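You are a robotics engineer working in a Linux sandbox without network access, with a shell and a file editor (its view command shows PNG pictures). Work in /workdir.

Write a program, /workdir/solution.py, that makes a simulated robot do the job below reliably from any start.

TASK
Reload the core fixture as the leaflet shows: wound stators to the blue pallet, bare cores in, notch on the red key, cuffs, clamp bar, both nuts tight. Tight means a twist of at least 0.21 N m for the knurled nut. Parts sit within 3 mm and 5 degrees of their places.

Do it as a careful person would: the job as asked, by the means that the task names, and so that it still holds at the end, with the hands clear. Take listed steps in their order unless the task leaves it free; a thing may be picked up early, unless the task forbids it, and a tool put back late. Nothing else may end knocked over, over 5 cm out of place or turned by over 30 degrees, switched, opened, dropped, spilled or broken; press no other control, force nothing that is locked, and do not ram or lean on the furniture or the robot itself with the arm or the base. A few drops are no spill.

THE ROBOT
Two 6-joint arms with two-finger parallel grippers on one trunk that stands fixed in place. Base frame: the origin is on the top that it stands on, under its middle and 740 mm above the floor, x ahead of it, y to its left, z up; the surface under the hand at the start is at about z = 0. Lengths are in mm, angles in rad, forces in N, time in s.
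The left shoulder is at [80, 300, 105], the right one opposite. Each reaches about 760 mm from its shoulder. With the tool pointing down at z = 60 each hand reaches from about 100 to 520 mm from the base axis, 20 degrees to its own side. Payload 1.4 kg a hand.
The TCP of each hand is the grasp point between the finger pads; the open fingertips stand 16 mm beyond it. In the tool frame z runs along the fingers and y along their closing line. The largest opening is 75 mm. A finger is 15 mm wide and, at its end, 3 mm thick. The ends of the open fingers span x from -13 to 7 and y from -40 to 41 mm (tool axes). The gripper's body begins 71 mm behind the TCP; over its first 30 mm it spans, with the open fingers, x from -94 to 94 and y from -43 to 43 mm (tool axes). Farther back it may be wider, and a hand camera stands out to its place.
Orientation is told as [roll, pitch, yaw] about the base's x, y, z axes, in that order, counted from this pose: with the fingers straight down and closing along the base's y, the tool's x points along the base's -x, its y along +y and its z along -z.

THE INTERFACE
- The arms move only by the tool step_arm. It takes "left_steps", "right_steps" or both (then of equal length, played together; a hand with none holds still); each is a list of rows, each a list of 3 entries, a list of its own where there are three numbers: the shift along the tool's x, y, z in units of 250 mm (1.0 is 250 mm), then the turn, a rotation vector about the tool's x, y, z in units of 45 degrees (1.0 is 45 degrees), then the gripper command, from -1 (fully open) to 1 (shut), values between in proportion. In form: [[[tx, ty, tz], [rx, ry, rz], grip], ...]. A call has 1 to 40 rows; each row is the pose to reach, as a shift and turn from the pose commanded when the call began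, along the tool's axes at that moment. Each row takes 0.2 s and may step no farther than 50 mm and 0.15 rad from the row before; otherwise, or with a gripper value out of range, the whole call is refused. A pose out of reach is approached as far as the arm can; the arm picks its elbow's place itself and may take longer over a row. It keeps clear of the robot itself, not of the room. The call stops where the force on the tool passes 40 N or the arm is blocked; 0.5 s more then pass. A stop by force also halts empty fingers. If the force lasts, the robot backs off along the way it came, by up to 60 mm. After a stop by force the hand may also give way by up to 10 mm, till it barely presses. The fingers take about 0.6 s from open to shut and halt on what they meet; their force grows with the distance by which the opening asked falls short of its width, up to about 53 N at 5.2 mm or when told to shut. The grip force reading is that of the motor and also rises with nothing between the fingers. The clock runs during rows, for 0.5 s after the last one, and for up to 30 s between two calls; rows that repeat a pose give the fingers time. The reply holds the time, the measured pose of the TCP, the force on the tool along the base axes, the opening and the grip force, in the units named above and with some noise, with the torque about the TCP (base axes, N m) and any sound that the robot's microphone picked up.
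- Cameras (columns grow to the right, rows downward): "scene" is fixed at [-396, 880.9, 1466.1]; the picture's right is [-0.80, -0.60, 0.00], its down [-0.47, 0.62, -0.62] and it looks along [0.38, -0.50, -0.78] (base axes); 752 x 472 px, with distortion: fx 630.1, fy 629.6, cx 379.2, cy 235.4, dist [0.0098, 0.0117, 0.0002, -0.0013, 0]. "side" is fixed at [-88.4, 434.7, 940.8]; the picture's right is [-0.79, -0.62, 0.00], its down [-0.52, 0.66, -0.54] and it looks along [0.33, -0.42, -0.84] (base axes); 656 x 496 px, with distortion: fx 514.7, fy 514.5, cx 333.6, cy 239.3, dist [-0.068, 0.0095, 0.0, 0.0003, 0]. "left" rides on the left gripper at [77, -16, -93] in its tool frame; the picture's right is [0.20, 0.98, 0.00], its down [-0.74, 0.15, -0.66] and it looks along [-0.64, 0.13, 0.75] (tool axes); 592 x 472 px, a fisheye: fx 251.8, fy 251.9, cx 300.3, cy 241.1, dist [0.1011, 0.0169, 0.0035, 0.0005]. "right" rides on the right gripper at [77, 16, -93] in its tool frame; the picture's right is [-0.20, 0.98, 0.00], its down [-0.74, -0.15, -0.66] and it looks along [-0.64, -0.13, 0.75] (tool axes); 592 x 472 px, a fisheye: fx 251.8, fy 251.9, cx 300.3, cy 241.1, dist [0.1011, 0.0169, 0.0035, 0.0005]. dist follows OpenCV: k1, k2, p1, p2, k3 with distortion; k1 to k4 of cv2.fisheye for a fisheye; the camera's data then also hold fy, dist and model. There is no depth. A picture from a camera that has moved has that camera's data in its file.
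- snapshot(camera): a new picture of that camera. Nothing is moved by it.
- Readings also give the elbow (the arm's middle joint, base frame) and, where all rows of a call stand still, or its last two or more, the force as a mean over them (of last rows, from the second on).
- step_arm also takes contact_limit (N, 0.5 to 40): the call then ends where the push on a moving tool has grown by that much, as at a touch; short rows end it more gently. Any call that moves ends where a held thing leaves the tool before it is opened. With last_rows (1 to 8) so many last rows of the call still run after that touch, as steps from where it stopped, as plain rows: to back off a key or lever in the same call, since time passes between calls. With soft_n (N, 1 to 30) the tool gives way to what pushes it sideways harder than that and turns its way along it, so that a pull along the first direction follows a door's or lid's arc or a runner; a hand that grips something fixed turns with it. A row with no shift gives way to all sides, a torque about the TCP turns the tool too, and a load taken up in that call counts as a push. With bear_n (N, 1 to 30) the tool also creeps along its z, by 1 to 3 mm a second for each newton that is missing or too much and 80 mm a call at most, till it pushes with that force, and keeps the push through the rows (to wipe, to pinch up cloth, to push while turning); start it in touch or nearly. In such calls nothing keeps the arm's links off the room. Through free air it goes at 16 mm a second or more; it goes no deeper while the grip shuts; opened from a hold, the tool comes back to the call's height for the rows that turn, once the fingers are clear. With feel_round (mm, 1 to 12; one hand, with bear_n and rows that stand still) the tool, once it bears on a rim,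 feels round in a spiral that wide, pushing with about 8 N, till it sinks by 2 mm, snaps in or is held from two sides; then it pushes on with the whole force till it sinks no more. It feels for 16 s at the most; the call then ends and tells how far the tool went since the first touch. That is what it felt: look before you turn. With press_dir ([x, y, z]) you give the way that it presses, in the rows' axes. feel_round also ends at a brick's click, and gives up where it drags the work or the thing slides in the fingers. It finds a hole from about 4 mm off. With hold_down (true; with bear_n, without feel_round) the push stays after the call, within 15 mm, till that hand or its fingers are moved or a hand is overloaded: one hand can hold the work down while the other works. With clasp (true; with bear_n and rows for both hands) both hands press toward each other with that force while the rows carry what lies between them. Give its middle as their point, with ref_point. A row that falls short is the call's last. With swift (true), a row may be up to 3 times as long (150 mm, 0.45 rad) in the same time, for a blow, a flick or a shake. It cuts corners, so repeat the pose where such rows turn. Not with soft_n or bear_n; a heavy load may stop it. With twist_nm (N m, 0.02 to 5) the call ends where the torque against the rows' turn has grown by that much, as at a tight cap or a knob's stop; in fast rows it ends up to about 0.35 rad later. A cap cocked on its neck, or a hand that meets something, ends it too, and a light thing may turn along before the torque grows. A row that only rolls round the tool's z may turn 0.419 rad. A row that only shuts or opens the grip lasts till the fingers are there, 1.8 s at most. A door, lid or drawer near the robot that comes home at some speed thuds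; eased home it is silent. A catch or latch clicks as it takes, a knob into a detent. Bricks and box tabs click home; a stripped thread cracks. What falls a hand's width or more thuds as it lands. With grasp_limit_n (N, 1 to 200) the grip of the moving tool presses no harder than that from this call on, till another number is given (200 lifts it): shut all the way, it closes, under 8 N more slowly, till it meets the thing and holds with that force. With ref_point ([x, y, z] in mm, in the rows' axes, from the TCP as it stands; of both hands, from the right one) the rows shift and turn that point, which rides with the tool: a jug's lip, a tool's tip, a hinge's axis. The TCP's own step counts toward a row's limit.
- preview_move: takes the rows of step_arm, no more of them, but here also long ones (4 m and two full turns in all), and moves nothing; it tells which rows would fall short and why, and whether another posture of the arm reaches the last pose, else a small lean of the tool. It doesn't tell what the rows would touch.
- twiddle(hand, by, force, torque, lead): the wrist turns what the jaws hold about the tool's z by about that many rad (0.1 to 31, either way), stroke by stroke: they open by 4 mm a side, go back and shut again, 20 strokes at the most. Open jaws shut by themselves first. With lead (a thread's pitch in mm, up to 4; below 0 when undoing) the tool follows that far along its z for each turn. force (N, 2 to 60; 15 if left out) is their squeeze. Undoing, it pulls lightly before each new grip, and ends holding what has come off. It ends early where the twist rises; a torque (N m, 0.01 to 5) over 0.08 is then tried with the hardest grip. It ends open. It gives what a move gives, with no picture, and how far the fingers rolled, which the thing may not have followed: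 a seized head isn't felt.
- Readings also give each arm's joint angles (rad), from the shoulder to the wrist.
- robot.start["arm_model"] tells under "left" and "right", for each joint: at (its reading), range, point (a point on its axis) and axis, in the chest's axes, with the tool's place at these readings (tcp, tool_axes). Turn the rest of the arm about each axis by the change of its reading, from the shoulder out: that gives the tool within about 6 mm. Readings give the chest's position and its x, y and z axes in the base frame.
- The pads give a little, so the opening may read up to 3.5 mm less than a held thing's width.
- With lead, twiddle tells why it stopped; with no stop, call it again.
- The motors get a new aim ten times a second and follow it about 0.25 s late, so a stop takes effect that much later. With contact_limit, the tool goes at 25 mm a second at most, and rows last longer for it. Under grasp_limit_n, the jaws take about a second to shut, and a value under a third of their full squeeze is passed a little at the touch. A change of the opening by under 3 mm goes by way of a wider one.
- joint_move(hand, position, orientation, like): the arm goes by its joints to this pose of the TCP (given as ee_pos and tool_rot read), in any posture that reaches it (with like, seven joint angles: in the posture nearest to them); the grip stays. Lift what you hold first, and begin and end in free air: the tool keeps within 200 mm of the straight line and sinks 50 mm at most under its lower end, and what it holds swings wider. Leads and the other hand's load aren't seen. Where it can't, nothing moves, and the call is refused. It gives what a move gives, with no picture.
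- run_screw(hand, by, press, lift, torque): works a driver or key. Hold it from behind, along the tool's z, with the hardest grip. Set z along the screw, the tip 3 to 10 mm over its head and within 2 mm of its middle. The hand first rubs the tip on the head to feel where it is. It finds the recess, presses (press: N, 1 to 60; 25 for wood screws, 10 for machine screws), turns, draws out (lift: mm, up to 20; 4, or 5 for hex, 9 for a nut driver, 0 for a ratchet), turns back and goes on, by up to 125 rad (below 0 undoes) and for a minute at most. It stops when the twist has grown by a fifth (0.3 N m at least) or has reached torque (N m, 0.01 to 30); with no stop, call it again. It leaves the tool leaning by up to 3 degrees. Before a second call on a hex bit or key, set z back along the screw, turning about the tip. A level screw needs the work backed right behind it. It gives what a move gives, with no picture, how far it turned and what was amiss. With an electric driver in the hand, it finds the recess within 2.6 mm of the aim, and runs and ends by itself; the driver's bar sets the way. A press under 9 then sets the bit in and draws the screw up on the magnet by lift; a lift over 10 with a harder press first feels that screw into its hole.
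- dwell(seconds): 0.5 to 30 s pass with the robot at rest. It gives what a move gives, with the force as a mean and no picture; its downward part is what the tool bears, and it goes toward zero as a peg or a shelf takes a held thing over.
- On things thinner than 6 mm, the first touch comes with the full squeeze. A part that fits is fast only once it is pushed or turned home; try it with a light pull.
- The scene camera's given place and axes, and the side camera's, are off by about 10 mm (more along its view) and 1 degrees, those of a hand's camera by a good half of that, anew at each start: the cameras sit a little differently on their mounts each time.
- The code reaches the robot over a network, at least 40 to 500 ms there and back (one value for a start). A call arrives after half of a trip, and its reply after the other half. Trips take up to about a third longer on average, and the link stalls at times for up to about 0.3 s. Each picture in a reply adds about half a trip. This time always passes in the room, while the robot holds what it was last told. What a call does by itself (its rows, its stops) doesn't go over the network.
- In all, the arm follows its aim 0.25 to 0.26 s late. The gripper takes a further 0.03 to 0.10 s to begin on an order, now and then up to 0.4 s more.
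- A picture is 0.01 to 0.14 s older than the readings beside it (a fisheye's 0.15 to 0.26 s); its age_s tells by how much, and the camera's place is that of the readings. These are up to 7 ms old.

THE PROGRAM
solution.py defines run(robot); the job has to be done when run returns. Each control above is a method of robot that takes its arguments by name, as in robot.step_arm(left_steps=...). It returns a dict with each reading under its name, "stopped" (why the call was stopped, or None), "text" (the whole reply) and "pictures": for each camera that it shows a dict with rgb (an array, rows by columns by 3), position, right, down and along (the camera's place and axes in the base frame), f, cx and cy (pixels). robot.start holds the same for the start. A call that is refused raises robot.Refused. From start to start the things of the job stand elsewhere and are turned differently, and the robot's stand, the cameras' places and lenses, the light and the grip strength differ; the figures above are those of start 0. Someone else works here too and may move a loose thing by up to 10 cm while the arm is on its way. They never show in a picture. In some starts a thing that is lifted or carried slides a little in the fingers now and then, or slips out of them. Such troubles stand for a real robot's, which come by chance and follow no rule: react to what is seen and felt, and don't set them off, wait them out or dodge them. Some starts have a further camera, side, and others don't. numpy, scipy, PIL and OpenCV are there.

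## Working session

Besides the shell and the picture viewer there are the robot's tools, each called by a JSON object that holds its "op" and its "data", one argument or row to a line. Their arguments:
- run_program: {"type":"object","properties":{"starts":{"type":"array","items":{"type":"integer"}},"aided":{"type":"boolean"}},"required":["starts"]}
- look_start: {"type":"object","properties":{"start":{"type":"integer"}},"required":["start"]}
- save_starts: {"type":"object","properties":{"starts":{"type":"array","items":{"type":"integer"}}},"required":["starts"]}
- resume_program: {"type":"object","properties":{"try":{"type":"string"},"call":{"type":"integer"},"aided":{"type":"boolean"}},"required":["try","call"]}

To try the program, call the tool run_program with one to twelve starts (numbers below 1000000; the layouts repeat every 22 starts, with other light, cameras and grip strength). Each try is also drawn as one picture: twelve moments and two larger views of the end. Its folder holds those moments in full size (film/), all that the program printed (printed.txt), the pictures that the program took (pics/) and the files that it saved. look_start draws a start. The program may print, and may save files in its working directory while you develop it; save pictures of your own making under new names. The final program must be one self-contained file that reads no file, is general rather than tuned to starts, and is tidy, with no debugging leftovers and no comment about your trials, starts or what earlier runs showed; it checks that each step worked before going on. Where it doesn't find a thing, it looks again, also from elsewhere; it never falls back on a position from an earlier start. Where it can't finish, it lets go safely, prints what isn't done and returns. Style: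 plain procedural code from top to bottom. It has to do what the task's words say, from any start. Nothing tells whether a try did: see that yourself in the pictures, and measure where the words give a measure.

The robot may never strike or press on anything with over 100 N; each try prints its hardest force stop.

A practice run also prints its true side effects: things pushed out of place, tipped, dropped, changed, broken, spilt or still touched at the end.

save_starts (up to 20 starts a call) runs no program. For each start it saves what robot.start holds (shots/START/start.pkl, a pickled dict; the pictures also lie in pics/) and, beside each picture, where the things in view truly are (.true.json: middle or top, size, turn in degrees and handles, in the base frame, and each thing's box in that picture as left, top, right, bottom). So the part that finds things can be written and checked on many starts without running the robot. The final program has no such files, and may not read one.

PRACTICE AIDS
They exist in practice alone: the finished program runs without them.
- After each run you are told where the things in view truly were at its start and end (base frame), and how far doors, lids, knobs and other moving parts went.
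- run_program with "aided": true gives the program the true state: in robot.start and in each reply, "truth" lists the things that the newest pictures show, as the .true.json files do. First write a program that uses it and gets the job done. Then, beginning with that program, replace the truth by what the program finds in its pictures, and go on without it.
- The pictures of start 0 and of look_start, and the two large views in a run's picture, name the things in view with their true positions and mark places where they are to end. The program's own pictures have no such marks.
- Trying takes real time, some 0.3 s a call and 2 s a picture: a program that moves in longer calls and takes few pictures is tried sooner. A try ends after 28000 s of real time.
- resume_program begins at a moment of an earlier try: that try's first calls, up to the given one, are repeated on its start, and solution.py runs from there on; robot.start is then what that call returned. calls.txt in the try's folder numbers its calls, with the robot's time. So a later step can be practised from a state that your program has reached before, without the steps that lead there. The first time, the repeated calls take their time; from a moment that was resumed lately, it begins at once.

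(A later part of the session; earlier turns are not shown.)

```bash
cd /workdir; cat src/f_motion* src/g_plan*
```

```text
# ---------------------------------------------------------------- moving the arms

FRICTION = np.array([0.004, 0.008, 0.014, 0.0105, 0.0095, 0.011])
FRICTION_BY_REACH = np.array([0, 2.8, 0, 6, 15, 0]) * 1e-5
STIFFNESS = np.array([80, 80, 80, 10, 10, 10]) * 1000.0
TUCKED = np.array([0.0, -0.1, 1.65, 1.3, np.pi / 2, 0.0])
PARKED = TUCKED - [0.8, 0, 0, 0, 0, 0]
arms = {}


def note_readings(reply):
    for hand in HANDS:
        rot = Rotation.from_euler("xyz", reply[hand + "_tool_rot"]).as_matrix() @ TOOL_DOWN
        arms[hand].update(joints=chain_angles(hand, (np.array(reply[hand + "_ee_pos"]), rot)),
                          width=reply[hand + "_gripper_width"])


def reset_arms(robot):
    """An arm's aim is its commanded joint angles, its way how each joint moved last, from -1 to 1."""
    for hand in HANDS:
        arms[hand] = dict(way=np.zeros(6), opening=75, part=None, hold=None, adrift=True, blocked=[])
    note_readings(robot.start)
    for arm in arms.values():
        arm["aim"] = arm["joints"]


def load_of(hand):
    return SHAPES[arms[hand]["part"]["kind"]]["weight"] if arms[hand]["part"] else 0.0


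def true_joints(hand):
    return corrected(hand, arms[hand]["joints"], arms[hand]["way"], load_of(hand))


def tool_pose(hand):
    return forward(hand, true_joints(hand))[0]


def sag(hand, q):
    """What the joints have to be told beyond their place to bear the held part."""
    return jacobian(hand, q, np.zeros(3))[2] * load_of(hand) / STIFFNESS


def friction(hand, q):
    """What the joints have to be told beyond their place to move at all."""
    return FRICTION + FRICTION_BY_REACH * abs(jacobian(hand, q, GRIPPER_MIDDLE)[2])


def joint_room(hand, q):
    """How far the joints are from their limits and the elbow from being straight."""
    q = q - arm_numbers(hand, OFFSET)
    room = np.minimum(q - JOINT_LOW, JOINT_HIGH - q).min(-1)
    return np.nan_to_num(np.minimum(room, q[..., 2] - 0.45), nan=-1.0)


def body_room(hand, q):
    """How far the gripper is from where the robot stops it short of its own body."""
    mirror, (tool, points, axes) = np.array([1, -SIDE[hand], 1]), chain(hand, q - arm_numbers(hand, OFFSET))
    balls, shoulder, elbow = carry(tool, GUARD_BALLS[:, :3] * mirror), points[..., 1:2, :], points[..., 2:3, :]
    upper_arm = shoulder, elbow - 28 * cross(axes[..., 1:2, :], unit(elbow - shoulder)), 45
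    gaps = []
    for start, end, radius in [(rod[:3] * mirror, rod[3:6] * mirror, rod[6]) for rod in GUARD_RODS] + [upper_arm]:
        share = np.clip(((balls - start) * (end - start)).sum(-1) / norm(end - start)**2, 0, 1)
        gaps.append(norm(balls - start - share[..., None] * (end - start)) - GUARD_BALLS[:, 3] - radius)
    return np.nan_to_num(np.min(gaps, (0, -1)), nan=-99)


def back_off(robot, hand):
    """Shifts a gripper that was stopped short of the robot's own body a little away from it."""
    arm, (position, rot) = arms[hand], tool_pose(hand)
    shifts = 15 * unit(np.mgrid[-1:2, -1:2, 0:2].reshape(3, -1).T + 0.1 * UP)
    rooms = body_room(hand, inverse(hand, (position + shifts, np.tile(rot, (len(shifts), 1, 1)))))
    for shift in shifts[np.argsort(-rooms)[:10:2]]:
        reply = robot.step_arm(**{hand + "_steps": [[(shift @ rot / 250).tolist(), [0, 0, 0], 1 - arm["opening"] / 37.5]]})
        note_readings(reply)
        if "out of reach" not in reply["text"]:
            break


def command(robot, hand, aims, pace=30, **options):
    """Plays joint aims in rows no longer than the pace. Gives the reply, or None if the arm was stopped."""
    arm, rows = arms[hand], []
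    for start, end in zip([arm["aim"]] + aims, aims):
        (places, rots), _, _ = chain(hand, np.linspace(start, end, 9))
        swing = norm(to_vector(rots[1:] @ np.swapaxes(rots[:-1], 1, 2))).max()
        rows += list(np.linspace(start, end, 2 + int(8 * max(norm(np.diff(places, axis=0)).max() / pace, swing / 0.14)))[1:])
    rows.append(rows[-1])
    for chunk in np.array_split(rows, 1 + len(rows) // 40):
        shifts, rots = compose(invert(chain(hand, arm["aim"])[0]), chain(hand, chunk)[0])
        steps = [[shift.tolist(), spin.tolist(), float(1 - arm["opening"] / 37.5)]
                 for shift, spin in zip(shifts / 250, to_vector(rots) / (np.pi / 4))]
        reply = robot.step_arm(**{hand + "_steps": steps}, **options)
        note_readings(reply)
        arm["aim"] = chunk[-1]
        if reply["stopped"] or "out of reach" in reply["text"]:
            if "would meet" in reply["text"]:
                back_off(robot, hand)
            arm["blocked"].append(aims[-1])
            for halted in arms.values() if reply["stopped"] else [arm]:
                halted.update(aim=halted["joints"], adrift=True)
            return None
    return reply


def aims_for(hand, route):
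    """Joint aims that make up for the joints' errors, their friction and the load along a route."""
    arm, aims = arms[hand], []
    for start, end in zip([true_joints(hand)] + route, route):
        arm["way"] = np.clip(arm["way"] + (end - start) / 0.004, -1, 1)
        aims.append(end - joint_error(hand, end, arm["way"], load_of(hand)) + friction(hand, end) * arm["way"] + sag(hand, end))
    return aims


def follow(robot, hand, route, pace=30, **options):
    return command(robot, hand, aims_for(hand, route), pace, **options)


def wrist_step(hand, hold, goal):
    """The turns of the shoulder and the wrist that bring a held thing to a goal's place and heading."""
    now = compose(tool_pose(hand), hold)
    error = np.r_[goal[0] - now[0], 100 * to_vector(goal[1] @ now[1].T)[2]]
    gains = jacobian(hand, true_joints(hand), hold[0])[[0, 1, 2, 5]] * [0, 1, 0, 1, 1, 1] * [[1], [1], [1], [100]]
    return np.linalg.solve(gains.T @ gains + 100 * np.eye(6), gains.T @ error)


def steer(robot, hand, hold, goal, least):
    """Corrects what is left after a move. The light joints do it, each if it is off by more than its least."""
    arm, push = arms[hand], np.full(6, 0.85)
    for _ in range(5):
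        step, before = wrist_step(hand, hold, goal), arm["joints"]
        step[abs(step) < least] = 0
        if not step.any():
            return True
        arm["way"] = np.clip(arm["way"] + step / 0.004, -1, 1)
        if not command(robot, hand, [before + step + np.sign(step) * push * friction(hand, before) + sag(hand, before)]):
            return False
        push = np.where(abs(arm["joints"] - before) < 0.3 * abs(step), push + 0.2, 0.85)
    return True


def set_opening(robot, hand, opening):
    arms[hand]["opening"] = opening
    command(robot, hand, [arms[hand]["aim"]] * 3)
    return arms[hand]["width"]


def regain_aim(robot, hand):
    """After a stop the commanded pose is known only roughly. This sets it anew, in free air."""
    arm = arms[hand]
    position, rot = chain(hand, arm["aim"])[0]
    try:
        note_readings(robot.joint_move(hand=hand, position=position.tolist(),
                                       orientation=Rotation.from_matrix(rot @ TOOL_DOWN).as_euler("xyz").tolist()))
        arm["adrift"] = False
    except robot.Refused:
        pass


def lifted(hand, q, height):
    """Joint angles with the tool higher, and leaning outward as far as the arm needs for that."""
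    (position, rot), _, axes = forward(hand, q)
    leans, upward = np.arange(0, 0.9, 0.02)[:, None], unit(UP - rot[2, 1] * rot[:, 1])
    options = np.vstack([inverse(hand, (position + height * upward, from_vector(-leans * axes[1]) @ rot)), q])
    return options[np.argmax(np.minimum(joint_room(hand, options), min(0.06, joint_room(hand, q))))]


def gripper_points(hand, width):
    """Points on the fingers, the gripper's body, the camera and the wrist, in the tool frame."""
    finger = []
    for z in (16, 9, 0, -13, -26, -39, -52):
        back = z - 19
        finger += [(x, np.interp(z, (-52, -13, 16), (24, 7, 2)), z) for x in np.linspace(back, 8, 2 - back // 14)]
        finger.append((back, 0, z))
    body = [(x, y, z) for x, z in ((-94, -58), (-62, -58), (-26, -66), (8, -66), (-94, -101)) for y in (-43, 0, 43)]
    camera = [(x, y - 16 * SIDE[hand], z) for x, z in ((40, -95), (65, -82), (88, -82), (108, -100), (108, -125))
              for y in (-20, 0, 20)]
    wrist = [circle(42, z, WRIST[0], spacing=99)[::2, :3] for z in (-130, -180, -240)]
    return np.vstack([finger_points(np.array(finger), sign, width) for sign in (1, -1)] + [body, camera] + wrist)


def crowding(hand, route, points, solids):
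    """A cost for the length of a route and for how near the points on the tool come to things."""
    steps = np.vstack([np.linspace(a, b, 2 + int(abs(b - a) @ [12, 12, 10, 7, 5, 4]))[1:] for a, b in zip(route, route[1:])])
    places = carry(forward(hand, steps)[0], points)
    gaps = np.minimum(nearest(places, solids, 30), places[..., 2] - 25 * (room_at(places) < 15)).min(1)
    return (np.maximum(24 - np.minimum(gaps, body_room(hand, steps) + 8), 0)**2).sum() / 20 + len(steps) / 5


def travel(robot, hand, goal, opening=None):
    """Takes the arm to these joint angles over whatever is in between."""
    arm = arms[hand]
    if arm["adrift"]:
        regain_aim(robot, hand)
    start, arm["opening"] = true_joints(hand), arm["opening"] if opening is None else opening
    points, solids = gripper_points(hand, max(arm["width"], arm["opening"])), all_solids()
    if arm["part"]:
        points = np.vstack([points, carry(arm["hold"], hull_points(arm["part"]["kind"]))])
    routes = [[start, goal]]
    for height, tuck in ((30, 0), (60, 0), (95, 0), (40, 0.35), (80, 0.35), (40, 0.7), (80, 0.7), (60, 1)):
        first, last = lifted(hand, start, height), lifted(hand, goal, height)
        inner = [q + tuck * (TUCKED - q) * [0, 1, 1, 1, 1, 0] for q in (first, last)]
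        routes.append([start, first, *inner[:2 * bool(tuck)], last, goal])
    return follow(robot, hand, min(routes, key=lambda route: crowding(hand, route, points, solids))[1:])


def park(robot, hand):
    if abs(true_joints(hand)[:4] - PARKED[:4]).max() > 0.15:
        travel(robot, hand, PARKED)


def take_turn(robot, hand, goal, opening):
    """Has the other arm make way, then takes this one to the joint angles."""
    park(robot, HANDS[1 - HANDS.index(hand)])
    return travel(robot, hand, goal, opening)


def rise(robot, hand, height):
    q = true_joints(hand)
    return follow(robot, hand, [lifted(hand, q, share * height) for share in (0.3, 0.6, 1)], 12)


def take_view(robot, hand):
    arm = arms[hand]
    view = make_view(robot.snapshot(camera=hand)["pictures"][hand])
    view.update(hand=hand, joints=arm["joints"], way=arm["way"], load=load_of(hand), width=arm["width"])
    return view


def look(robot, hand):
    """A new view from a hand's camera, which also keeps the arm's calibration true."""
    arm, view = arms[hand], take_view(robot, hand)
    mask_gripper(view, mount_pose(hand))
    add_colours(view, world[hand])
    held = solids_of(arm["part"]["kind"], compose(tool_pose(hand), arm["hold"])) if arm["part"] else NO_SOLIDS
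    view["hits"] = localise(view, np.vstack([held] + [solids_of(part["kind"], part["pose"])
                                                      for part in world["parts"] if not part["hand"]]))
    for part in world["parts"]:
        if part["seat"]:
            part["pose"] = seat_pose(part["seat"])
    return view


# The survey's tool poses for the right arm: bearing and distance from its foot, height, roll, sideways lean.
SURVEY = [(-0.5, 270, 200, -1.9, 0.4), (0.0, 350, 230, -1.9, 0.4), (0.55, 300, 210, -1.9, 0.4), (1.0, 270, 200, -1.9, 0.4),
          (1.1, 250, 200, 1.9, -0.4), (0.5, 330, 230, 1.9, -0.4), (-0.15, 370, 230, 1.9, -0.4), (-0.7, 330, 230, 1.9, -0.4)]


def survey(robot):
    """Views of the whole bench from high up, by one arm after the other."""
    views = []
    reset_belief()
    for hand in HANDS:
        arms[hand]["opening"] = 75
        follow(robot, hand, [lifted(hand, true_joints(hand), 70)])
        regain_aim(robot, hand)
        follow(robot, hand, [PARKED])
    for hand in HANDS:
        mirror = -SIDE[hand]
        for bearing, distance, height, roll, lean in SURVEY:
            swing = turn(2, mirror * bearing)
            pose = (swing @ [distance, 0, height] + [60, -300 * mirror, 0],
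                    swing @ turn(1, -0.3) @ turn(0, mirror * lean) @ turn(2, mirror * roll) @ TOOL_DOWN)
            follow(robot, hand, [inverse(hand, pose)], 40)
            views.append(take_view(robot, hand))
        follow(robot, hand, [PARKED], 40)
    return views


# ---------------------------------------------------------------- planning

PAD = np.array([0.0, 0.0, 10.0])
YAWS = np.arange(36) * np.pi / 18
PITCHES = np.arange(-31, 32) * 0.1
HANDOVER_COST = 14
COST_LIMIT = 70


def grasps(kind):
    """The tool's poses in a part's frame, by yaw about the part's axis and pitch about the closing line."""
    grip, middle = SHAPES[kind]["grip"], SHAPES[kind]["solids"][0][2]
    rot = turn(2, YAWS)[:, None] @ turn(1, PITCHES) @ TOOL_DOWN
    return np.interp(abs(PITCHES), (1.1, 2.1), (grip, 2 * middle - grip))[:, None] * UP - rot @ PAD, rot


def closeness(places, solids, margins=0.0):
    """A cost that grows steeply as sets of points come near solids, the bench or unknown clutter."""
    gaps = [(gap - margins).min(-1) for gap in distances(places, solids, 25)]
    clutter = (ramp(-room_at(places), -14, -4) * ramp(-places[..., 2], -50, -25)).max(-1)
    return np.exp(np.minimum(4 - np.array(gaps + [99 + clutter]), 30) / 2.5).sum(0) + 4 * clutter


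def tool_costs(hand, tools, opening, solids, spare=0):
    """How hard it is to have the open gripper at each of these poses, with some room to spare."""
    points, q = gripper_points(hand, opening), inverse(hand, tools)
    margins, room = spare + 7 * ramp(-points[:, 2], 0, 60), joint_room(hand, q)
    floor = (carry(tools, points)[..., 2] - margins).min(-1)
    costs, usable = np.full(room.shape, np.inf), (room > 0.05) & (floor > 0) & (tools[1][..., 2, 2] < -0.3)
    if usable.any():
        places = carry((tools[0][usable], tools[1][usable]), points)
        above = inverse(hand, (tools[0][usable] + 40 * UP, tools[1][usable]))
        guard = np.minimum(body_room(hand, q[usable]), body_room(hand, np.where(np.isnan(above), q[usable], above)) + 3)
        costs[usable] = (closeness(places, solids, margins) + 70 * ramp(-guard, -18, 2)**2
                         + sum(20 * np.exp(-(norm(q[usable] - failed) / 0.35)**2) for failed in arms[hand]["blocked"]))
    return costs + np.exp(np.minimum(4 - floor, 30) / 2.5) + 3 * ramp(-room, -0.3, -0.05)**2 + 4 * (1 + tools[1][..., 2, 2])


def grasp_costs(hand, kind, pose, solids):
    return tool_costs(hand, compose(pose, grasps(kind)), SHAPES[kind]["opening"], solids)


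def viewpoint(target, sight, distance):
    """A hand and its joint angles for a clear look at a point from about a direction, and how far off that is."""
    random, solids, options = np.random.default_rng(0), all_solids(), []
    yaw, pitch, roll, stretch = random.uniform(-1, 1, (4, 1500))
    rot = turn(2, np.pi * yaw) @ turn(1, pitch) @ turn(0, 0.6 * roll) @ TOOL_DOWN
    for hand in HANDS:
        eye, axes = mount_pose(hand)
        ray = rot @ axes @ unit(np.array([0, -0.3, 1]))
        tools = target - distance * (1 + 0.2 * stretch[:, None]) * ray - rot @ eye, rot
        q, off = inverse(hand, tools), np.arccos(np.clip(-ray @ sight, -1, 1))
        costs = tool_costs(hand, tools, 75, solids, 20) + 30 * off**2 + 2 * norm(np.nan_to_num(q) - true_joints(hand))
        options.append((costs.min(), hand, q[costs.argmin()], off[costs.argmin()]))
    cost, *best = min(options, key=lambda option: option[0])
    return best if cost < COST_LIMIT else None


def turned(costs):
    """Grasp costs for each turn of the part about the vertical."""
    return costs[(np.arange(36)[:, None] + np.arange(36)) % 36]


def loose_parts(kind=None):
    return [part for part in world["parts"] if not part["seat"] and kind in (None, part["kind"])]


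def gap_between(part, kind, pose):
    return nearest(carry(part["pose"], hull_points(part["kind"])), solids_of(kind, pose)).min()


def stroke_for(hand, seat, hold):
    """The headings along the longest clockwise turn that a hand can give a nut on its stud."""
    poses = np.tile(seat_pose(seat)[0], (36, 1)), turn(2, YAWS)
    free = tool_costs(hand, compose(poses, invert(hold)), SHAPES["nut"]["opening"], all_solids()) < 5
    lengths = np.cumprod(free[(np.arange(36)[:, None] - np.arange(36)) % 36], 1).sum(1)
    return YAWS[lengths.argmax()] - np.arange(0, YAWS[max(lengths.max() - 1, 3)], 0.13)


def seat_costs(hand, seat, part):
    """Grasp costs at a seat, for each turn of the part that fits it."""
    kind, pose = seat[0], seat_pose(seat)
    blocked = any(gap_between(other, kind, pose) < 0 for other in loose_parts() if other is not part)
    costs = turned(grasp_costs(hand, kind, pose, all_solids(part))) + 6 * PITCHES**2 + 200 * blocked
    costs[np.arange(36) % (36 // SHAPES[kind]["alike"]) > 0] = np.inf
    if kind == "nut":
        span = np.ptp(stroke_for(hand, seat, (SHAPES[kind]["grip"] * UP + PAD, TOOL_DOWN)))
        costs[..., (abs(PITCHES) > 0.01) | (span < 1)] = np.inf
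        costs += 30 / span - 7
    return costs


def free_spots(part, target):
    """Roomy points of the bench, the ones on the way from the part to the target first."""
    points, found = BENCH[65:250:5, 140:640:5].reshape(-1, 3), []
    room = np.minimum(nearest(points + 8 * UP, all_solids(part)), room_at(points))
    merit = np.minimum(room, 95) - 0.08 * (norm(points - part["pose"][0]) + norm(points - target))
    merit[room < SHAPES[part["kind"]]["width"] / 2 + 16] = -np.inf
    while len(found) < 12 and merit.max() > -np.inf:
        found.append(points[merit.argmax()])
        merit[norm(points - found[-1]) < 65] = -np.inf
    return found


def make_plan(part, hand, yaw, pitch, goal, seat, cost):
    position, rot = grasps(part["kind"])
    return dict(part=part, hand=hand, hold=invert((position[yaw, pitch], rot[yaw, pitch])), goal=goal, seat=seat, cost=cost)


def direct_plan(part, picks, seat, places):
    """The best way to take a part straight to a seat."""
    costs = np.array([picks[hand] + places[hand] for hand in HANDS])
    side, spin, yaw, pitch = np.unravel_index(costs.argmin(), costs.shape)
    goal = compose(seat_pose(seat), (np.zeros(3), turn(2, YAWS[spin])))
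    return make_plan(part, HANDS[side], yaw, pitch, goal, seat, costs.min())


def release_cost(tilt):
    """The cost of letting a part go at a tilt, from which it should come to stand or to lie on its side."""
    return np.interp(abs(tilt), (0, 0.2, 0.41, 0.5, 1.2, 1.29, 1.55, 1.91, 2), (0, 1.6, 6.6, 200, 200, 15, 8, 26, 200))


def spot_costs(kind, spot, side, solids, onward):
    """For a part standing on a spot, or lying on one or the other side: the costs of grasps there and of going on."""
    shape = SHAPES[kind]
    pose = spot + (shape["width"] / 2 - shape["grip"] if side else shape["rest"]) * UP, np.eye(3)
    there = {hand: turned(grasp_costs(hand, kind, pose, solids)) for hand in HANDS}
    if side:
        either = np.min([(costs, np.roll(costs[..., ::-1], 18, 0)) for costs in there.values()], (0, 1))
        pitches = abs(PITCHES - side * np.pi / 2)
        return there, (either + np.where(pitches < 1.2, 4 * pitches**2, np.inf)).min(-1)
    later = closeness(carry((pose[0], turn(2, YAWS)), hull_points(kind)), solids, 5)
    if onward:
        later = later + np.min([(there[hand] + onward[hand]).min((1, 2)) for hand in HANDS], 0)
    return there, later[:, None]


def indirect_plan(part, picks, target, onward):
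    """The best way to put a part on a free spot, given the grasp costs for its way on from there.

    A part that lies on its side or upside down may be laid on its side, to be stood up with the next grasp.
    """
    kind, solids, best = part["kind"], all_solids(part), dict(cost=np.inf)
    tilts = PITCHES - PITCHES[:, None]
    for side in (0, 1, -1) if tilt_of(part["pose"]) > 1 else (0,):
        releases = np.where(np.rint(tilts / (np.pi / 2)) == side, release_cost(tilts), np.inf)
        releases += HANDOVER_COST * (side and tilt_of(part["pose"]) < 2)
        for spot in free_spots(part, target):
            there, later = spot_costs(kind, spot, side, solids, onward)
            for hand in HANDS:
                holds = picks[hand][:, :, None] + releases
                costs = holds.min(1) + there[hand] + later[..., None] + HANDOVER_COST
                if costs.min() < best["cost"]:
                    spin, yaw, final = np.unravel_index(costs.argmin(), costs.shape)
                    pitch = holds[yaw, :, final].argmin()
                    rot = turn(2, YAWS[spin] + YAWS[yaw]) @ turn(1, tilts[pitch, final]) @ turn(2, -YAWS[yaw])
                    best = make_plan(part, hand, yaw, pitch, resting(kind, (spot, rot)), None, costs.min())
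    return best


def pick_costs(part, settled=None):
    """Grasp costs for a part where it lies. A settled hand would rather stay as it is turned."""
    kind, solids = part["kind"], all_solids(part)
    swept = closeness(carry(part["pose"], hull_points(kind))[None] + 25 * UP, solids, -6)[0]
    costs = {hand: grasp_costs(hand, kind, part["pose"], solids) + min(swept, 30) for hand in HANDS}
    if settled:
        likeness = (compose(part["pose"], grasps(kind))[1] * tool_pose(settled)[1]).sum((-1, -2))
        costs[settled] = costs[settled] - 5 * ramp(likeness, 2.5, 3)
    return costs


def free_seats(kind):
    taken = [part["seat"] for part in world["parts"]]
    return [(kind, number) for number in range(WANTED[kind]) if (kind, number) not in taken]


def plan_part(part, seat, settled=None):
    """The best next move for a part on its way to a seat, or with no seat out of the way."""
    picks = pick_costs(part, settled)
    if not seat:
        return indirect_plan(part, picks, part["pose"][0], None)
    places = {hand: seat_costs(hand, seat, part) for hand in HANDS}
    best = direct_plan(part, picks, seat, places)
    if part["kind"] == "nut" and tilt_of(part["pose"]) > 0.15:
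        best["cost"] += 30
    if best["cost"] > HANDOVER_COST + 8 + min(costs.min() for costs in picks.values()):
        onward = {hand: places[hand].min(0) for hand in HANDS}
        best = min(best, indirect_plan(part, picks, seat_pose(seat)[0], onward), key=lambda plan: plan["cost"])
    return best


def easiest_goal(hand, poses, extra=0):
    """Of many poses for the held part, the one that the hand reaches best, or None."""
    arm = arms[hand]
    costs = tool_costs(hand, compose(poses, invert(arm["hold"])), SHAPES[arm["part"]["kind"]]["opening"], all_solids())
    costs = costs + extra + 2 * norm(to_vector(poses[1] @ compose(tool_pose(hand), arm["hold"])[1].T))
    return (poses[0][costs.argmin()], poses[1][costs.argmin()]) if costs.min() < COST_LIMIT else None


def spare_goal(hand):
    """A pose in which the hand can set down the part that it holds, on a free spot or where it was; or None."""
    part, pose = arms[hand]["part"], compose(tool_pose(hand), arms[hand]["hold"])
    closing = arms[hand]["hold"][1][1]
    squared = turn(2, np.arctan2(closing[0], closing[1]))
    rots = [turn(2, yaw) @ turn(1, tilt) @ squared for yaw in YAWS[::2] for tilt in (0, -0.2, 0.2, -0.4, 0.4, -1.5, 1.5)]
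    options = [resting(part["kind"], (spot, rot)) for spot in free_spots(dict(part, pose=pose), pose[0]) for rot in rots]
    poses = [np.array(column) for column in zip(part["pose"], *options)]
    crowded = closeness(carry(poses, hull_points(part["kind"])), all_solids(), 3)
    return easiest_goal(hand, poses, np.r_[10, (crowded + release_cost(tilt_of(poses)))[1:]])


def choose_move(kind):
    """Pairs the loose parts of a kind with the free seats, and gives the pair that is easiest now."""
    parts, seats = loose_parts(kind), free_seats(kind)
    costs = np.zeros((len(parts), len(seats)))
    for row, part in enumerate(parts):
        picks = pick_costs(part)
        least = min(min(pick.min() for pick in picks.values()), COST_LIMIT)
        for column, seat in enumerate(seats):
            places = {hand: seat_costs(hand, seat, part) for hand in HANDS}
            detour = least + HANDOVER_COST + 8 + min(min(place.min() for place in places.values()), COST_LIMIT)
            costs[row, column] = min(direct_plan(part, picks, seat, places)["cost"], detour) + 10 * part["misses"]
    row, column = min(zip(*linear_sum_assignment(costs)), key=lambda pair: costs[pair])
    return parts[row], seats[column]
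```

```bash
cd /workdir; cat src/e_parts*
```

```text
# ---------------------------------------------------------------- finding the parts

WANTED = {"stator": 4, "core": 4, "cuff": 4, "bar": 1, "nut": 2}
CELL = 2.0
BENCH = np.dstack(np.meshgrid(np.arange(-30, 690, CELL), np.arange(-780, 780, CELL), [0.0], indexing="ij"))
NO_SOLIDS = np.zeros((0, 17))
ANGLES = np.radians(np.arange(0, 360, 2.5))


def outline(shape, spacing, side=0.12):
    """A round part's edges for an eye on its x side. The side is its radius over the eye's distance."""
    across_x, across_y = side, np.sqrt(1 - side**2)
    return np.vstack([circle(r, z, spacing=spacing) for r, z in shape["rings"]]
                     + [path([(r * across_x, sign * r * across_y, z) for z in ends], spacing)
                        for r, *ends in shape["walls"] for sign in (1, -1)])


def prepare_shapes():
    """For each round part: coloured patches, and how much of them and of its edges shows from each side."""
    for shape in SHAPES.values():
        if "rings" not in shape:
            continue
        rows = [np.zeros((0, 6))]
        for _, _, z, _, _, half, outer, inner in shape["solids"][shape["painted"]]:
            width = (outer - inner) / 2
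            for r, height, outward, upward in ((outer, z, 2 * half, 0), (inner, z, -2 * half, 0),
                                               *[(inner + k * width, z + sign * half, 0, sign * width)
                                                 for k in (0.5, 1.5) for sign in (1, -1)]):
                ring = circle(r, height, spacing=10)
                normal = outward * cross(ring[:, 3:], UP) + upward * UP
                rows.append(np.hstack([ring[:, :3], normal * 2 * np.pi * r / len(ring)]))
        shape["patches"], shape["probes"] = np.vstack(rows), outline(shape, 8)
        solids = placed_solids((np.zeros(3), np.eye(3)), shape["solids"])
        shape["patch_share"], shape["probe_share"] = [], []
        for angle in np.linspace(0, np.pi, 37):
            sight = np.array([np.sin(angle), 0, np.cos(angle)])
            shape["patch_share"].append(np.maximum(shape["patches"][:, 3:] @ sight, 0)
                                        * ~hidden(shape["patches"][:, :3], 220 * sight, solids))
            shape["probe_share"].append(norm(cross(shape["probes"][:, 3:], sight))
                                        * ~hidden(shape["probes"][:, :3], 220 * sight, solids))


def facing(poses, eye):
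    """Round parts turned about their axes till their x faces the eye, and the angle of sight's index."""
    axis, sight = poses[1][..., 2], unit(eye - poses[0] + 1e-3)
    lift = np.clip((axis * sight).sum(-1), -1, 1)
    x = unit(sight - lift[..., None] * axis)
    return (poses[0], np.stack([x, cross(axis, x), axis], -1)), np.rint(np.arccos(lift) * 36 / np.pi).astype(int)


def colour_share(kind, view, poses):
    """The areas of a round part that show its colour in a view, and that should."""
    shape = SHAPES[kind]
    turned, index = facing(poses, view["pose"][0])
    spots = pixels(view, carry(turned, shape["patches"][:, :3]))
    area = np.array(shape["patch_share"])[index] * sample(view["clear"], spots)
    return (area * sample(view[shape["colour"]], spots)).sum(-1) / 255, area.sum(-1)


def part_merit(kind, views, poses):
    shape, merit = SHAPES[kind], 0
    for view in views:
        if "rings" not in shape:
            merit += edge_merit(view, poses, shape["probes"]).sum(1)
            continue
        turned, index = facing(poses, view["pose"][0])
        merit += (edge_merit(view, turned, shape["probes"]) * np.array(shape["probe_share"])[index]).sum(1)
        if shape["colour"]:
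            coloured, whole = colour_share(kind, view, poses)
            merit += np.maximum(coloured - 0.4 * whole, 0.2 * (coloured - 0.4 * whole)) / 25
    return merit


def fit_part(kind, pose, views, solids=NO_SOLIDS, spread=(3, 3, 3, 0.08, 0.08, 0.08), start=None):
    """Fits a part that is thought to be at a pose to the views. Gives its pose and the share of its edges found."""
    shape, prior = SHAPES[kind], np.diag(1 / np.array(spread, float)**2)
    step = difference(start or pose, pose)
    for reach in (2.5, 2, 1.5, 1, 1):
        now, info, pull, seen, hits = nudge(pose, step), prior, -prior @ step, 0, 0
        cover = np.vstack([solids, placed_solids(now, shape["solids"])])
        for view in views:
            eye = view["pose"][0]
            if "rings" in shape:
                side = shape["walls"][0][0] / max(norm(cross(eye - now[0], now[1][:, 2])), 40)
                points, tangents = placed_edges(facing(now, eye)[0], outline(shape, 2.0, side))
            else:
                points, tangents = placed_edges(now, shape["edges"])
            shown = ~hidden(points, eye, cover)
            weight, push, count, good = match_edges(view, points[shown], tangents[shown], now[0], reach)
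            info, pull, seen, hits = info + 0.3 * weight, pull + 0.3 * push, seen + count, hits + good
        step = step + np.linalg.solve(info, pull)
    return nudge(pose, step), hits / max(seen, 40)


def sight_of(view, centre, radius, solids):
    """How well a view shows a ball: the share of it in clear sight, less from afar."""
    points = centre + circle(radius, 0, spacing=99)[:, :3] * np.tile([[1], [0.4]], (6, 1))
    shown = (sample(view["clear"], pixels(view, points)) > 0) & ~hidden(points, view["pose"][0], solids)
    return shown.mean()**2 * min(1, 250 / norm(view["pose"][0] - centre))**2


def votes(views, colour, level):
    """A map of the bench: how much the views agree on a colour, or else on a core's twelve slots."""
    offsets = np.arange(-13, 14) * CELL
    ring = np.hypot(*np.meshgrid(offsets, offsets))
    slots = np.exp(12j * np.arctan2(*np.meshgrid(offsets, offsets))) * ramp(-abs(ring - 20.5), -4.5, -2.5)
    total, weights, points = 0, 0.02, (BENCH + level * UP).astype(np.float32)
    for view in views:
        local = (points - view["pose"][0].astype(np.float32)) @ view["pose"][1].astype(np.float32)
        spots, distance = project(view, local), norm(local)
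        weight = sample(view["clear"], spots) * (300 * (view["pose"][0][2] - level) / distance**2)**2
        if colour:
            value = sample(view[colour], spots) / 255
        else:
            grey = np.log(sample(view["rgb"][..., 1], spots) + 8)
            value = np.hypot(*[cv2.filter2D(grey, -1, part) for part in (slots.real, slots.imag)]) / 25
        total, weights = total + weight * value, weights + weight
    return (total / weights).astype(np.float32)


def peaks(values, count, gap, least):
    """The bench points with the highest values, at least a gap apart."""
    values, found = values.copy(), []
    while len(found) < count and values.max() > least:
        row, col = np.unravel_index(values.argmax(), values.shape)
        found.append(BENCH[row, col])
        cv2.circle(values, (int(col), int(row)), int(gap / CELL), 0, -1)
    return found


def scatter(centre, shifts, tilts, count):
    """Random poses round a point, tilted within a range of angles and turned any way."""
    random = np.random.default_rng(0)
    rot = turn(2, random.uniform(0, 2 * np.pi, count)) @ turn(1, random.uniform(*tilts, count))
    return centre + random.normal(size=(count, 3)) * shifts, rot


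def best_views(views, centre, radius, solids):
    sights = np.array([sight_of(view, centre + 10 * UP, radius, solids) for view in views])
    return [views[k] for k in np.argsort(-sights)[:4] if sights[k] > max(0.1, 0.25 * sights.max())]


def polar_levels(view, pose, radii, height):
    """Log colours on rings round a part's axis, at each 2.5 degrees, and whether they are in clear sight."""
    points = turn(2, ANGLES)[:, None, :, 0] * radii[:, None] + height * UP
    spots = pixels(view, carry(pose, points))
    return np.log(sample(view["rgb"], spots) + 8), sample(view["clear"], spots)


def shows_top(pose, view):
    """How squarely a view faces a part's top, from -1 to 1."""
    return unit(view["pose"][0] - pose[0]) @ pose[1][:, 2]


def upended(pose):
    return pose[0], pose[1] * [1, -1, -1]


def red_mark(pose, views):
    """The angle round a core's top at which its red tooth is, and how clearly that shows."""
    redness = 0 * ANGLES
    for view in views:
        levels, clear = polar_levels(view, pose, np.array([19.5, 21, 22.5, 24, 25]), 12.5)
        red = (levels @ [1, -0.5, -0.5]).mean(1)
        redness += (shows_top(pose, view) > 0.2) * clear.min(1) * (red - np.median(red)) / len(views)
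    near = (redness.argmax() + np.arange(-4, 5)) % len(ANGLES)
    weights = np.maximum(redness[near] - 0.3 * redness.max(), 0)
    return np.angle((weights * np.exp(1j * ANGLES[near])).sum()), redness.max()


def lead_marks(pose, view):
    """How clearly the arc of coloured leads shows on a stator's top."""
    levels, clear = polar_levels(view, pose, np.arange(14.5, 26, 0.5), 23.5)
    green = levels @ [-1, 2, -1]
    ridge = green[:, 5:-5] - np.maximum(green[:, :-10], green[:, 10:])
    return median_filter(ridge * clear[:, 5:-5], (25, 1), mode="wrap").max()


def slot_share(pose, view):
    """How much of the pattern round the end of a core that a view faces is that of twelve slots."""
    levels, clear = polar_levels(view, pose, np.arange(18.0, 24), np.copysign(12.5, shows_top(pose, view)))
    grey = levels[..., 1].mean(1)
    power = abs(np.fft.rfft((grey - gaussian_filter1d(grey, 6, mode="wrap")) * clear.min(1)))**2
    return power[12] / (power[4:40].sum() + 1e-9)


def quality(kind, pose, views, edges, least=0.0):
    """From 0 to 1: how well a fitted part agrees with the views.

    Missing colour or slots lower it, and so does a fit that is seen only edge-on, but not under a least share.
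    """
    if kind == "bar":
        return edges
    faced = [view for view in views if abs(shows_top(pose, view)) > 0.2]
    if kind == "core":
        tooth = ramp(red_mark(pose, views)[1], 0.04, 0.12) if least else 0
        return edges * max([least, tooth] + [ramp(slot_share(pose, view), 0.12, 0.4) for view in faced])
    coloured, whole = np.sum([colour_share(kind, view, pose) for view in views], 0)
    return edges * max(least, min(1, coloured / (0.65 * whole + 1e-9)) * (1 if faced else 0.6))


def headed(kind, pose, views, before):
    """A round part's pose turned about its axis: x at a core's red tooth if that shows, else as it was before."""
    if kind == "core" and (mark := red_mark(pose, views))[1] > 0.14:
        return pose[0], pose[1] @ turn(2, mark[0])
    return pose if kind == "bar" else (pose[0], pose[1] @ turn(2, heading_of(compose(invert(pose), before))))


def hull_points(kind):
    """Points on the outside of a part."""
    return np.vstack([(circle(outer, z + sign * half, spacing=16) if outer else rectangle(x, y, z + sign * half, 16))[:, :3]
                      for _, _, z, x, y, half, outer, _ in SHAPES[kind]["solids"] for sign in (1, -1)])


def lowest(kind, poses):
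    """How high a part's lowest point is in one or many poses."""
    return poses[0][..., 2] + (poses[1][..., 2, :] @ hull_points(kind).T).min(-1)


def resting(kind, pose):
    """A pose moved up or down till the part just stands on the bench."""
    return pose[0] - lowest(kind, pose) * UP, pose[1]


def fit_resting(kind, centre, tilt, views, solids):
    """Fits a round part that rests on the bench at a tilt, where a point appears to be."""
    eye, random = views[0]["pose"][0], np.random.default_rng(0)
    height = resting(kind, (centre, turn(1, tilt)))[0][2] + 0.5
    centre = eye + (centre - eye) * (eye[2] - height) / (eye[2] - centre[2])
    count = int(200 + 600 * np.sin(tilt))
    poses = centre + random.normal(size=(count, 3)) * [3, 3, 1], turn(2, random.uniform(0, 2 * np.pi, count)) @ turn(1, tilt)
    start, _ = evolve(lambda poses: part_merit(kind, views, poses), poses, np.diag([1.2, 1.2, 0.5, 0, 0, 0.12]), 4, 80)
    return fit_part(kind, (centre, start[1]), views, solids, (9, 9, 1.5, 0.004, 0.004, 0.1), start)


def unsupported(kind, pose, views, solids):
    """What to take off a pose's score for being sunk into something, or for floating when one view can't tell its depth."""
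    gap = min(lowest(kind, pose), nearest(carry(pose, hull_points(kind)), solids).min())
    return 0.3 * max(ramp(-gap, 1.5, 10), ramp(gap, 3, 15) * (len(views) == 1))


def rested(kind, pose, score, views, solids, least, tilts):
    """A round part's pose and score, or those of a way to rest on the bench, within some tilts, that fits as well."""
    best = score - unsupported(kind, pose, views, solids), pose, score
    for tilt in SHAPES[kind]["tilts"] if lowest(kind, pose) < 9 else ():
        if tilts[0] <= tilt <= tilts[1] and (abs(tilt - tilt_of(best[1])) < 0.4 or best[0] < 0.65 or tilt_of(best[1]) > 0.4):
            found, edges = fit_resting(kind, pose[0], tilt, views, solids)
            fit = quality(kind, found, views, edges, least)
            merit = fit - unsupported(kind, found, views, solids) + (0.05 if tilt == 0 else 0)
            best = max(best, (merit, found, fit), key=lambda option: option[0])
    return best[1], max(score, best[2])


def search_part(kind, centre, views, solids, shifts=(4, 4, 5), tilts=None):
    """The pose of a round part near a point, and how well it fits. A range of tilts may be given."""
    shape = SHAPES[kind]
    views = best_views(views, centre, shape["solids"][0][6], solids)
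    if not views:
        return None, 0

    def merit(poses):
        return part_merit(kind, views, poses) + len(views) * np.minimum(lowest(kind, poses) + 2, 0)

    poses = scatter(centre, shifts, tilts or (0, 1.6 if kind == "stator" else 0.6), 1000)
    pose, _ = evolve(merit, poses, np.diag([2.5, 2.5, 3, 0.15, 0.15, 0.15]), 8, 200)
    pose, edges = fit_part(kind, pose, views, solids)
    pose, score = rested(kind, pose, quality(kind, pose, views, edges), views, solids, 0, tilts or (0, np.pi))
    return headed(kind, pose, views, pose), score


def track_part(kind, pose, views, solids, spread, least):
    """The pose of a part near where it is thought to be, and how well it fits."""
    spread = np.array(spread, float)

    def merit(poses):
        return part_merit(kind, views, poses) - 0.4 * ((difference(poses, pose) / spread)**2).sum(1)

    steps = np.random.default_rng(0).normal(size=(600, 6)) * spread
    start, _ = evolve(merit, nudge(pose, steps), np.diag(spread / 2), 6, 150)
    found, edges = fit_part(kind, pose, views, solids, spread, start)
    return headed(kind, found, views, pose), quality(kind, found, views, edges, least)


def search_flat(kind, centre, views, shifts, heading, lean=0.0):
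    """The pose of a flat-standing thing near a point, by its edges. The heading is a range of angles."""
    random = np.random.default_rng(0)
    poses = (centre + random.normal(size=(1500, 3)) * [*shifts, 0],
             turn(2, random.uniform(*heading, 1500)) @ turn(1, lean))
    return evolve(lambda poses: part_merit(kind, views, poses), poses, np.diag([3, 3, 0, 0, 0, 0.025]), 6, 150)


def blob(values):
    """The middle and the heading of the long axis of the biggest patch on a map of the bench."""
    _, labels, stats, _ = cv2.connectedComponentsWithStats((values > 0.5).astype(np.uint8))
    if len(stats) < 2 or stats[1:, 4].max() * CELL**2 < 3000:
        return None, 0
    points = BENCH[labels == 1 + stats[1:, 4].argmax()]
    axis = np.linalg.eigh(np.cov(points[:, :2].T))[1][:, 1]
    return points.mean(0), np.arctan2(axis[1], axis[0])


# ---------------------------------------------------------------- what is where

world = {}


def solids_of(kind, pose):
    return placed_solids(pose, SHAPES[kind]["solids"])


def seat_pose(seat):
    kind, number = seat
    return compose(stand_pose(SHAPES[kind]["stand"]), (SHAPES[kind]["seats"][number], np.eye(3)))


def all_solids(without=None):
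    """Everything that stands on the bench, but for one part and what is in a hand."""
    parts = [part for part in world["parts"] if part is not without and not part["hand"]]
    return np.vstack([world["fixed"]] + [solids_of(name, stand_pose(name)) for name in belief["stands"]]
                     + [solids_of(part["kind"], part["pose"]) for part in parts])


def distances(points, solids, reach=1e9):
    """For sets of points: how near each set comes to each solid. Solids beyond the reach are left out."""
    points = points.astype(np.float32)
    flat = points.reshape(-1, 3)
    low, high = flat.min(0, initial=np.inf), flat.max(0, initial=-np.inf)
    for solid in solids.astype(np.float32):
        axes = solid[8:].reshape(3, 3)
        extent = abs(axes) @ (solid[3:6] + solid[6] * np.array([1, 1, 0])) + reach
        if (solid[:3] - extent < high).all() and (solid[:3] + extent > low).all():
            x, y, z = abs(axes.T @ (flat - solid[:3]).T) - solid[3:6, None]
            side = np.hypot(np.maximum(x, 0), np.maximum(y, 0)) + np.minimum(np.maximum(x, y), 0)
            side = np.maximum(side - solid[6], solid[7] - side) if solid[7] else side - solid[6]
            gap = np.hypot(np.maximum(side, 0), np.maximum(z, 0)) + np.minimum(np.maximum(side, z), 0)
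            yield gap.reshape(points.shape[:-1])


def nearest(points, solids, reach=150):
    least = np.full(points.shape[:-1], reach, np.float32)
    for gaps in distances(points, solids, reach):
        np.minimum(least, gaps, out=least)
    return least


def parts_of(kind):
    return [part for part in world["parts"] if part["kind"] == kind]


def likeliest(kind, fits, views, solids):
    """Of several poses with their scores the best one, the score being less where nothing bears the part."""
    return max([(pose, score - unsupported(kind, pose, views, solids) if pose else -1) for pose, score in fits],
               key=lambda fit: fit[1])


def doubt(pose):
    """How much better than usual a find has to fit: far from the fixture, or where one proved false."""
    aside = abs(pose[0][1] - stand_pose("fixture")[0][1])
    return 0.5 * ramp(aside, 520, 610) + 0.15 * sum(norm(pose[0] - ghost) < 20 for ghost in world["ghosts"])


def find_bar(views, solids, height):
    """The bar's pose if it lies level at a height, and how well it fits."""
    centre, heading = blob(votes(views, "brass", height + SHAPES["bar"]["level"]))
    if centre is None or not (views := best_views(views, centre + height * UP, 60, solids)):
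        return None, 0
    pose, _ = search_flat("bar", centre + height * UP, views, (12, 12), heading - np.pi / 2 + np.array([-0.08, 0.08]))
    return fit_part("bar", pose, views, solids, (3, 3, 1 + height / 10, 0.01, 0.01 + height / 800, 0.03))


def masked(view, kind, without=None):
    """A view in which the known parts of a kind's colour, but for one, count as not in clear sight."""
    clear = view["clear"].copy()
    for part in world["parts"]:
        if part is not without and SHAPES[part["kind"]]["colour"] == SHAPES[kind]["colour"]:
            corners = pixels(view, carry(part["pose"], 1.1 * hull_points(part["kind"])))
            cv2.fillConvexPoly(clear, cv2.convexHull(corners.astype(np.int32)), 0)
    return dict(view, clear=clear)


def perches(kind, centre, views, solids):
    """A point over the bench and, for a single view, those before it at which a part may lie on top of something."""
    ray = views[0]["pose"][0] - centre
    line = centre + np.arange(0, 80, 15)[:, None] * ray / ray[2]
    touching = nearest(line[:, None] + hull_points(kind) - 10 * UP, solids).min(1) < 0
    return line[:1 + (len(views) == 1) * (touching * np.arange(len(line))).max()]


def find_round_parts(kind, views, solids):
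    """For each place where a part may be: the poses that fit there, with their scores."""
    shape, radius = SHAPES[kind], SHAPES[kind]["solids"][0][6]
    values = votes([masked(view, kind) for view in views], shape["colour"], shape["level"])
    if shape["colour"]:
        values[values > 0.05] *= nearest(BENCH[values > 0.05] + 5 * UP, world["fixed"]) > 5
        values = cv2.GaussianBlur(values, (0, 0), 0.6 * radius / CELL)
    centres = [centre + (shape["rest"] + 4) * UP
               for centre in peaks(values, WANTED[kind] + 3, 1.6 * radius, 0.14 if shape["colour"] else 0.4)
               if all(norm((centre - part["pose"][0])[:2]) > 1.3 * radius for part in parts_of(kind))]
    return [[search_part(kind, point, views, solids) for point in perches(kind, centre, views, solids)] for centre in centres]


def discover(kind, views):
    """Adds the parts of a kind that the views show and that aren't known yet, the likeliest first. Yields each."""
    solids = all_solids()
    if kind == "bar":
        found = [[find_bar(views, solids, height) for height in (0, 38, 72)]]
    else:
        found = find_round_parts(kind, views, solids)
    best = [(pose, score - doubt(pose)) for pose, score in (likeliest(kind, fits, views, solids) for fits in found) if pose]
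    for pose, score in sorted(best, key=lambda fit: -fit[1]):
        if score > 0.3 and len(parts_of(kind)) < WANTED[kind] and all(
                norm(pose[0] - part["pose"][0]) > 0.65 * SHAPES[kind]["width"] for part in parts_of(kind)):
            world["parts"].append(dict(kind=kind, pose=pose, score=score, seat=None, hand=None, misses=0, faulty=False,
                                       odd=score < 0.4 or tilt_of(pose) > 0.7, inspected=False))
            yield world["parts"][-1]


def find_pallet(views):
    centre, _ = blob(votes(views, "blue", 8))
    if centre is None or not (views := best_views(views, centre, 50, NO_SOLIDS)):
        return False
    pose, _ = search_flat("pallet", centre, views, (4, 4), (-np.pi / 4, np.pi / 4))
    index = STAND_INDEX["pallet"] + np.arange(3)
    belief["mean"][index] = *pose[0][:2], heading_of(pose)
    belief["cov"][index, index] = np.array([3, 3, 0.03])**2
    belief["stands"].append("pallet")
    return fit_part("pallet", pose, views)[1] > 0.35


def find_leaflet(views):
    """The leaflet's board as an obstacle, if one stands beyond the fixture."""
    centre = stand_pose("fixture")[0] + [280, 50, 5]
    views = best_views(views, centre - [60, 0, 0], 110, NO_SOLIDS)
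    poses = [search_flat("leaflet", centre + [0, shift, 0], views, (30, 50), (-0.2, 0.2), 0.528) for shift in (-80, 80)]
    pose, merit = max(poses, key=lambda item: item[1])
    return solids_of("leaflet", pose) if merit > 12 else NO_SOLIDS


def map_clutter(views):
    """How far each point of the bench is from anything unknown that shows edges in every view."""
    least = np.full(BENCH.shape[:2], 1e4, np.float32)
    for view in views:
        spots = pixels(view, BENCH + 10 * UP)
        energy = sample(cv2.dilate(norm(view["flow"].astype(np.float32)), np.ones((5, 5))), spots)
        near = (sample(view["clear"], spots) > 0) & (norm(BENCH - view["pose"][0]) < 520)
        least[near] = np.minimum(least, energy)[near]
    busy = least > 170
    busy[busy] = nearest(BENCH[busy] + 8 * UP, all_solids()) > 12
    world["room"] = cv2.distanceTransform((~busy).astype(np.uint8), cv2.DIST_L2, 5) * CELL


def room_at(points):
    return sample(world["room"], ((points - BENCH[0, 0]) / CELL)[..., 1::-1])


def map_bench(views):
    """Calibrates the arms and finds the stands, the obstacles and the parts."""
    if not calibrate(views):
        return False
    world.update(parts=[], ghosts=[], fixed=placed_solids((np.zeros(3), np.eye(3)), ROBOT_SOLIDS))
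    for hand in HANDS:
        own = [view for view in views if view["hand"] == hand]
        world[hand] = np.median([np.median(chroma(view["rgb"])[view["clear"] > 0][::9], 0) for view in own], 0)
    for view in views:
        aim_view(view)
        add_colours(view, world[view["hand"]])
    if not find_pallet(views):
        return False
    belief["cov"] *= 2
    for view in views:
        localise(view)
    dots = [sum(sample(view["red"], pixels(view, carry(stand_pose("fixture"), NESTS + [x, 0, 38]))).sum()
                for view in views) for x in (32.5, -32.5)]
    belief["mean"][STAND_INDEX["fixture"] + 2] += np.pi * (dots[1] > dots[0])
    world["fixed"] = np.vstack([world["fixed"], find_leaflet(views)])
    for kind in WANTED:
        list(discover(kind, views))
    map_clutter(views)
    return True
```

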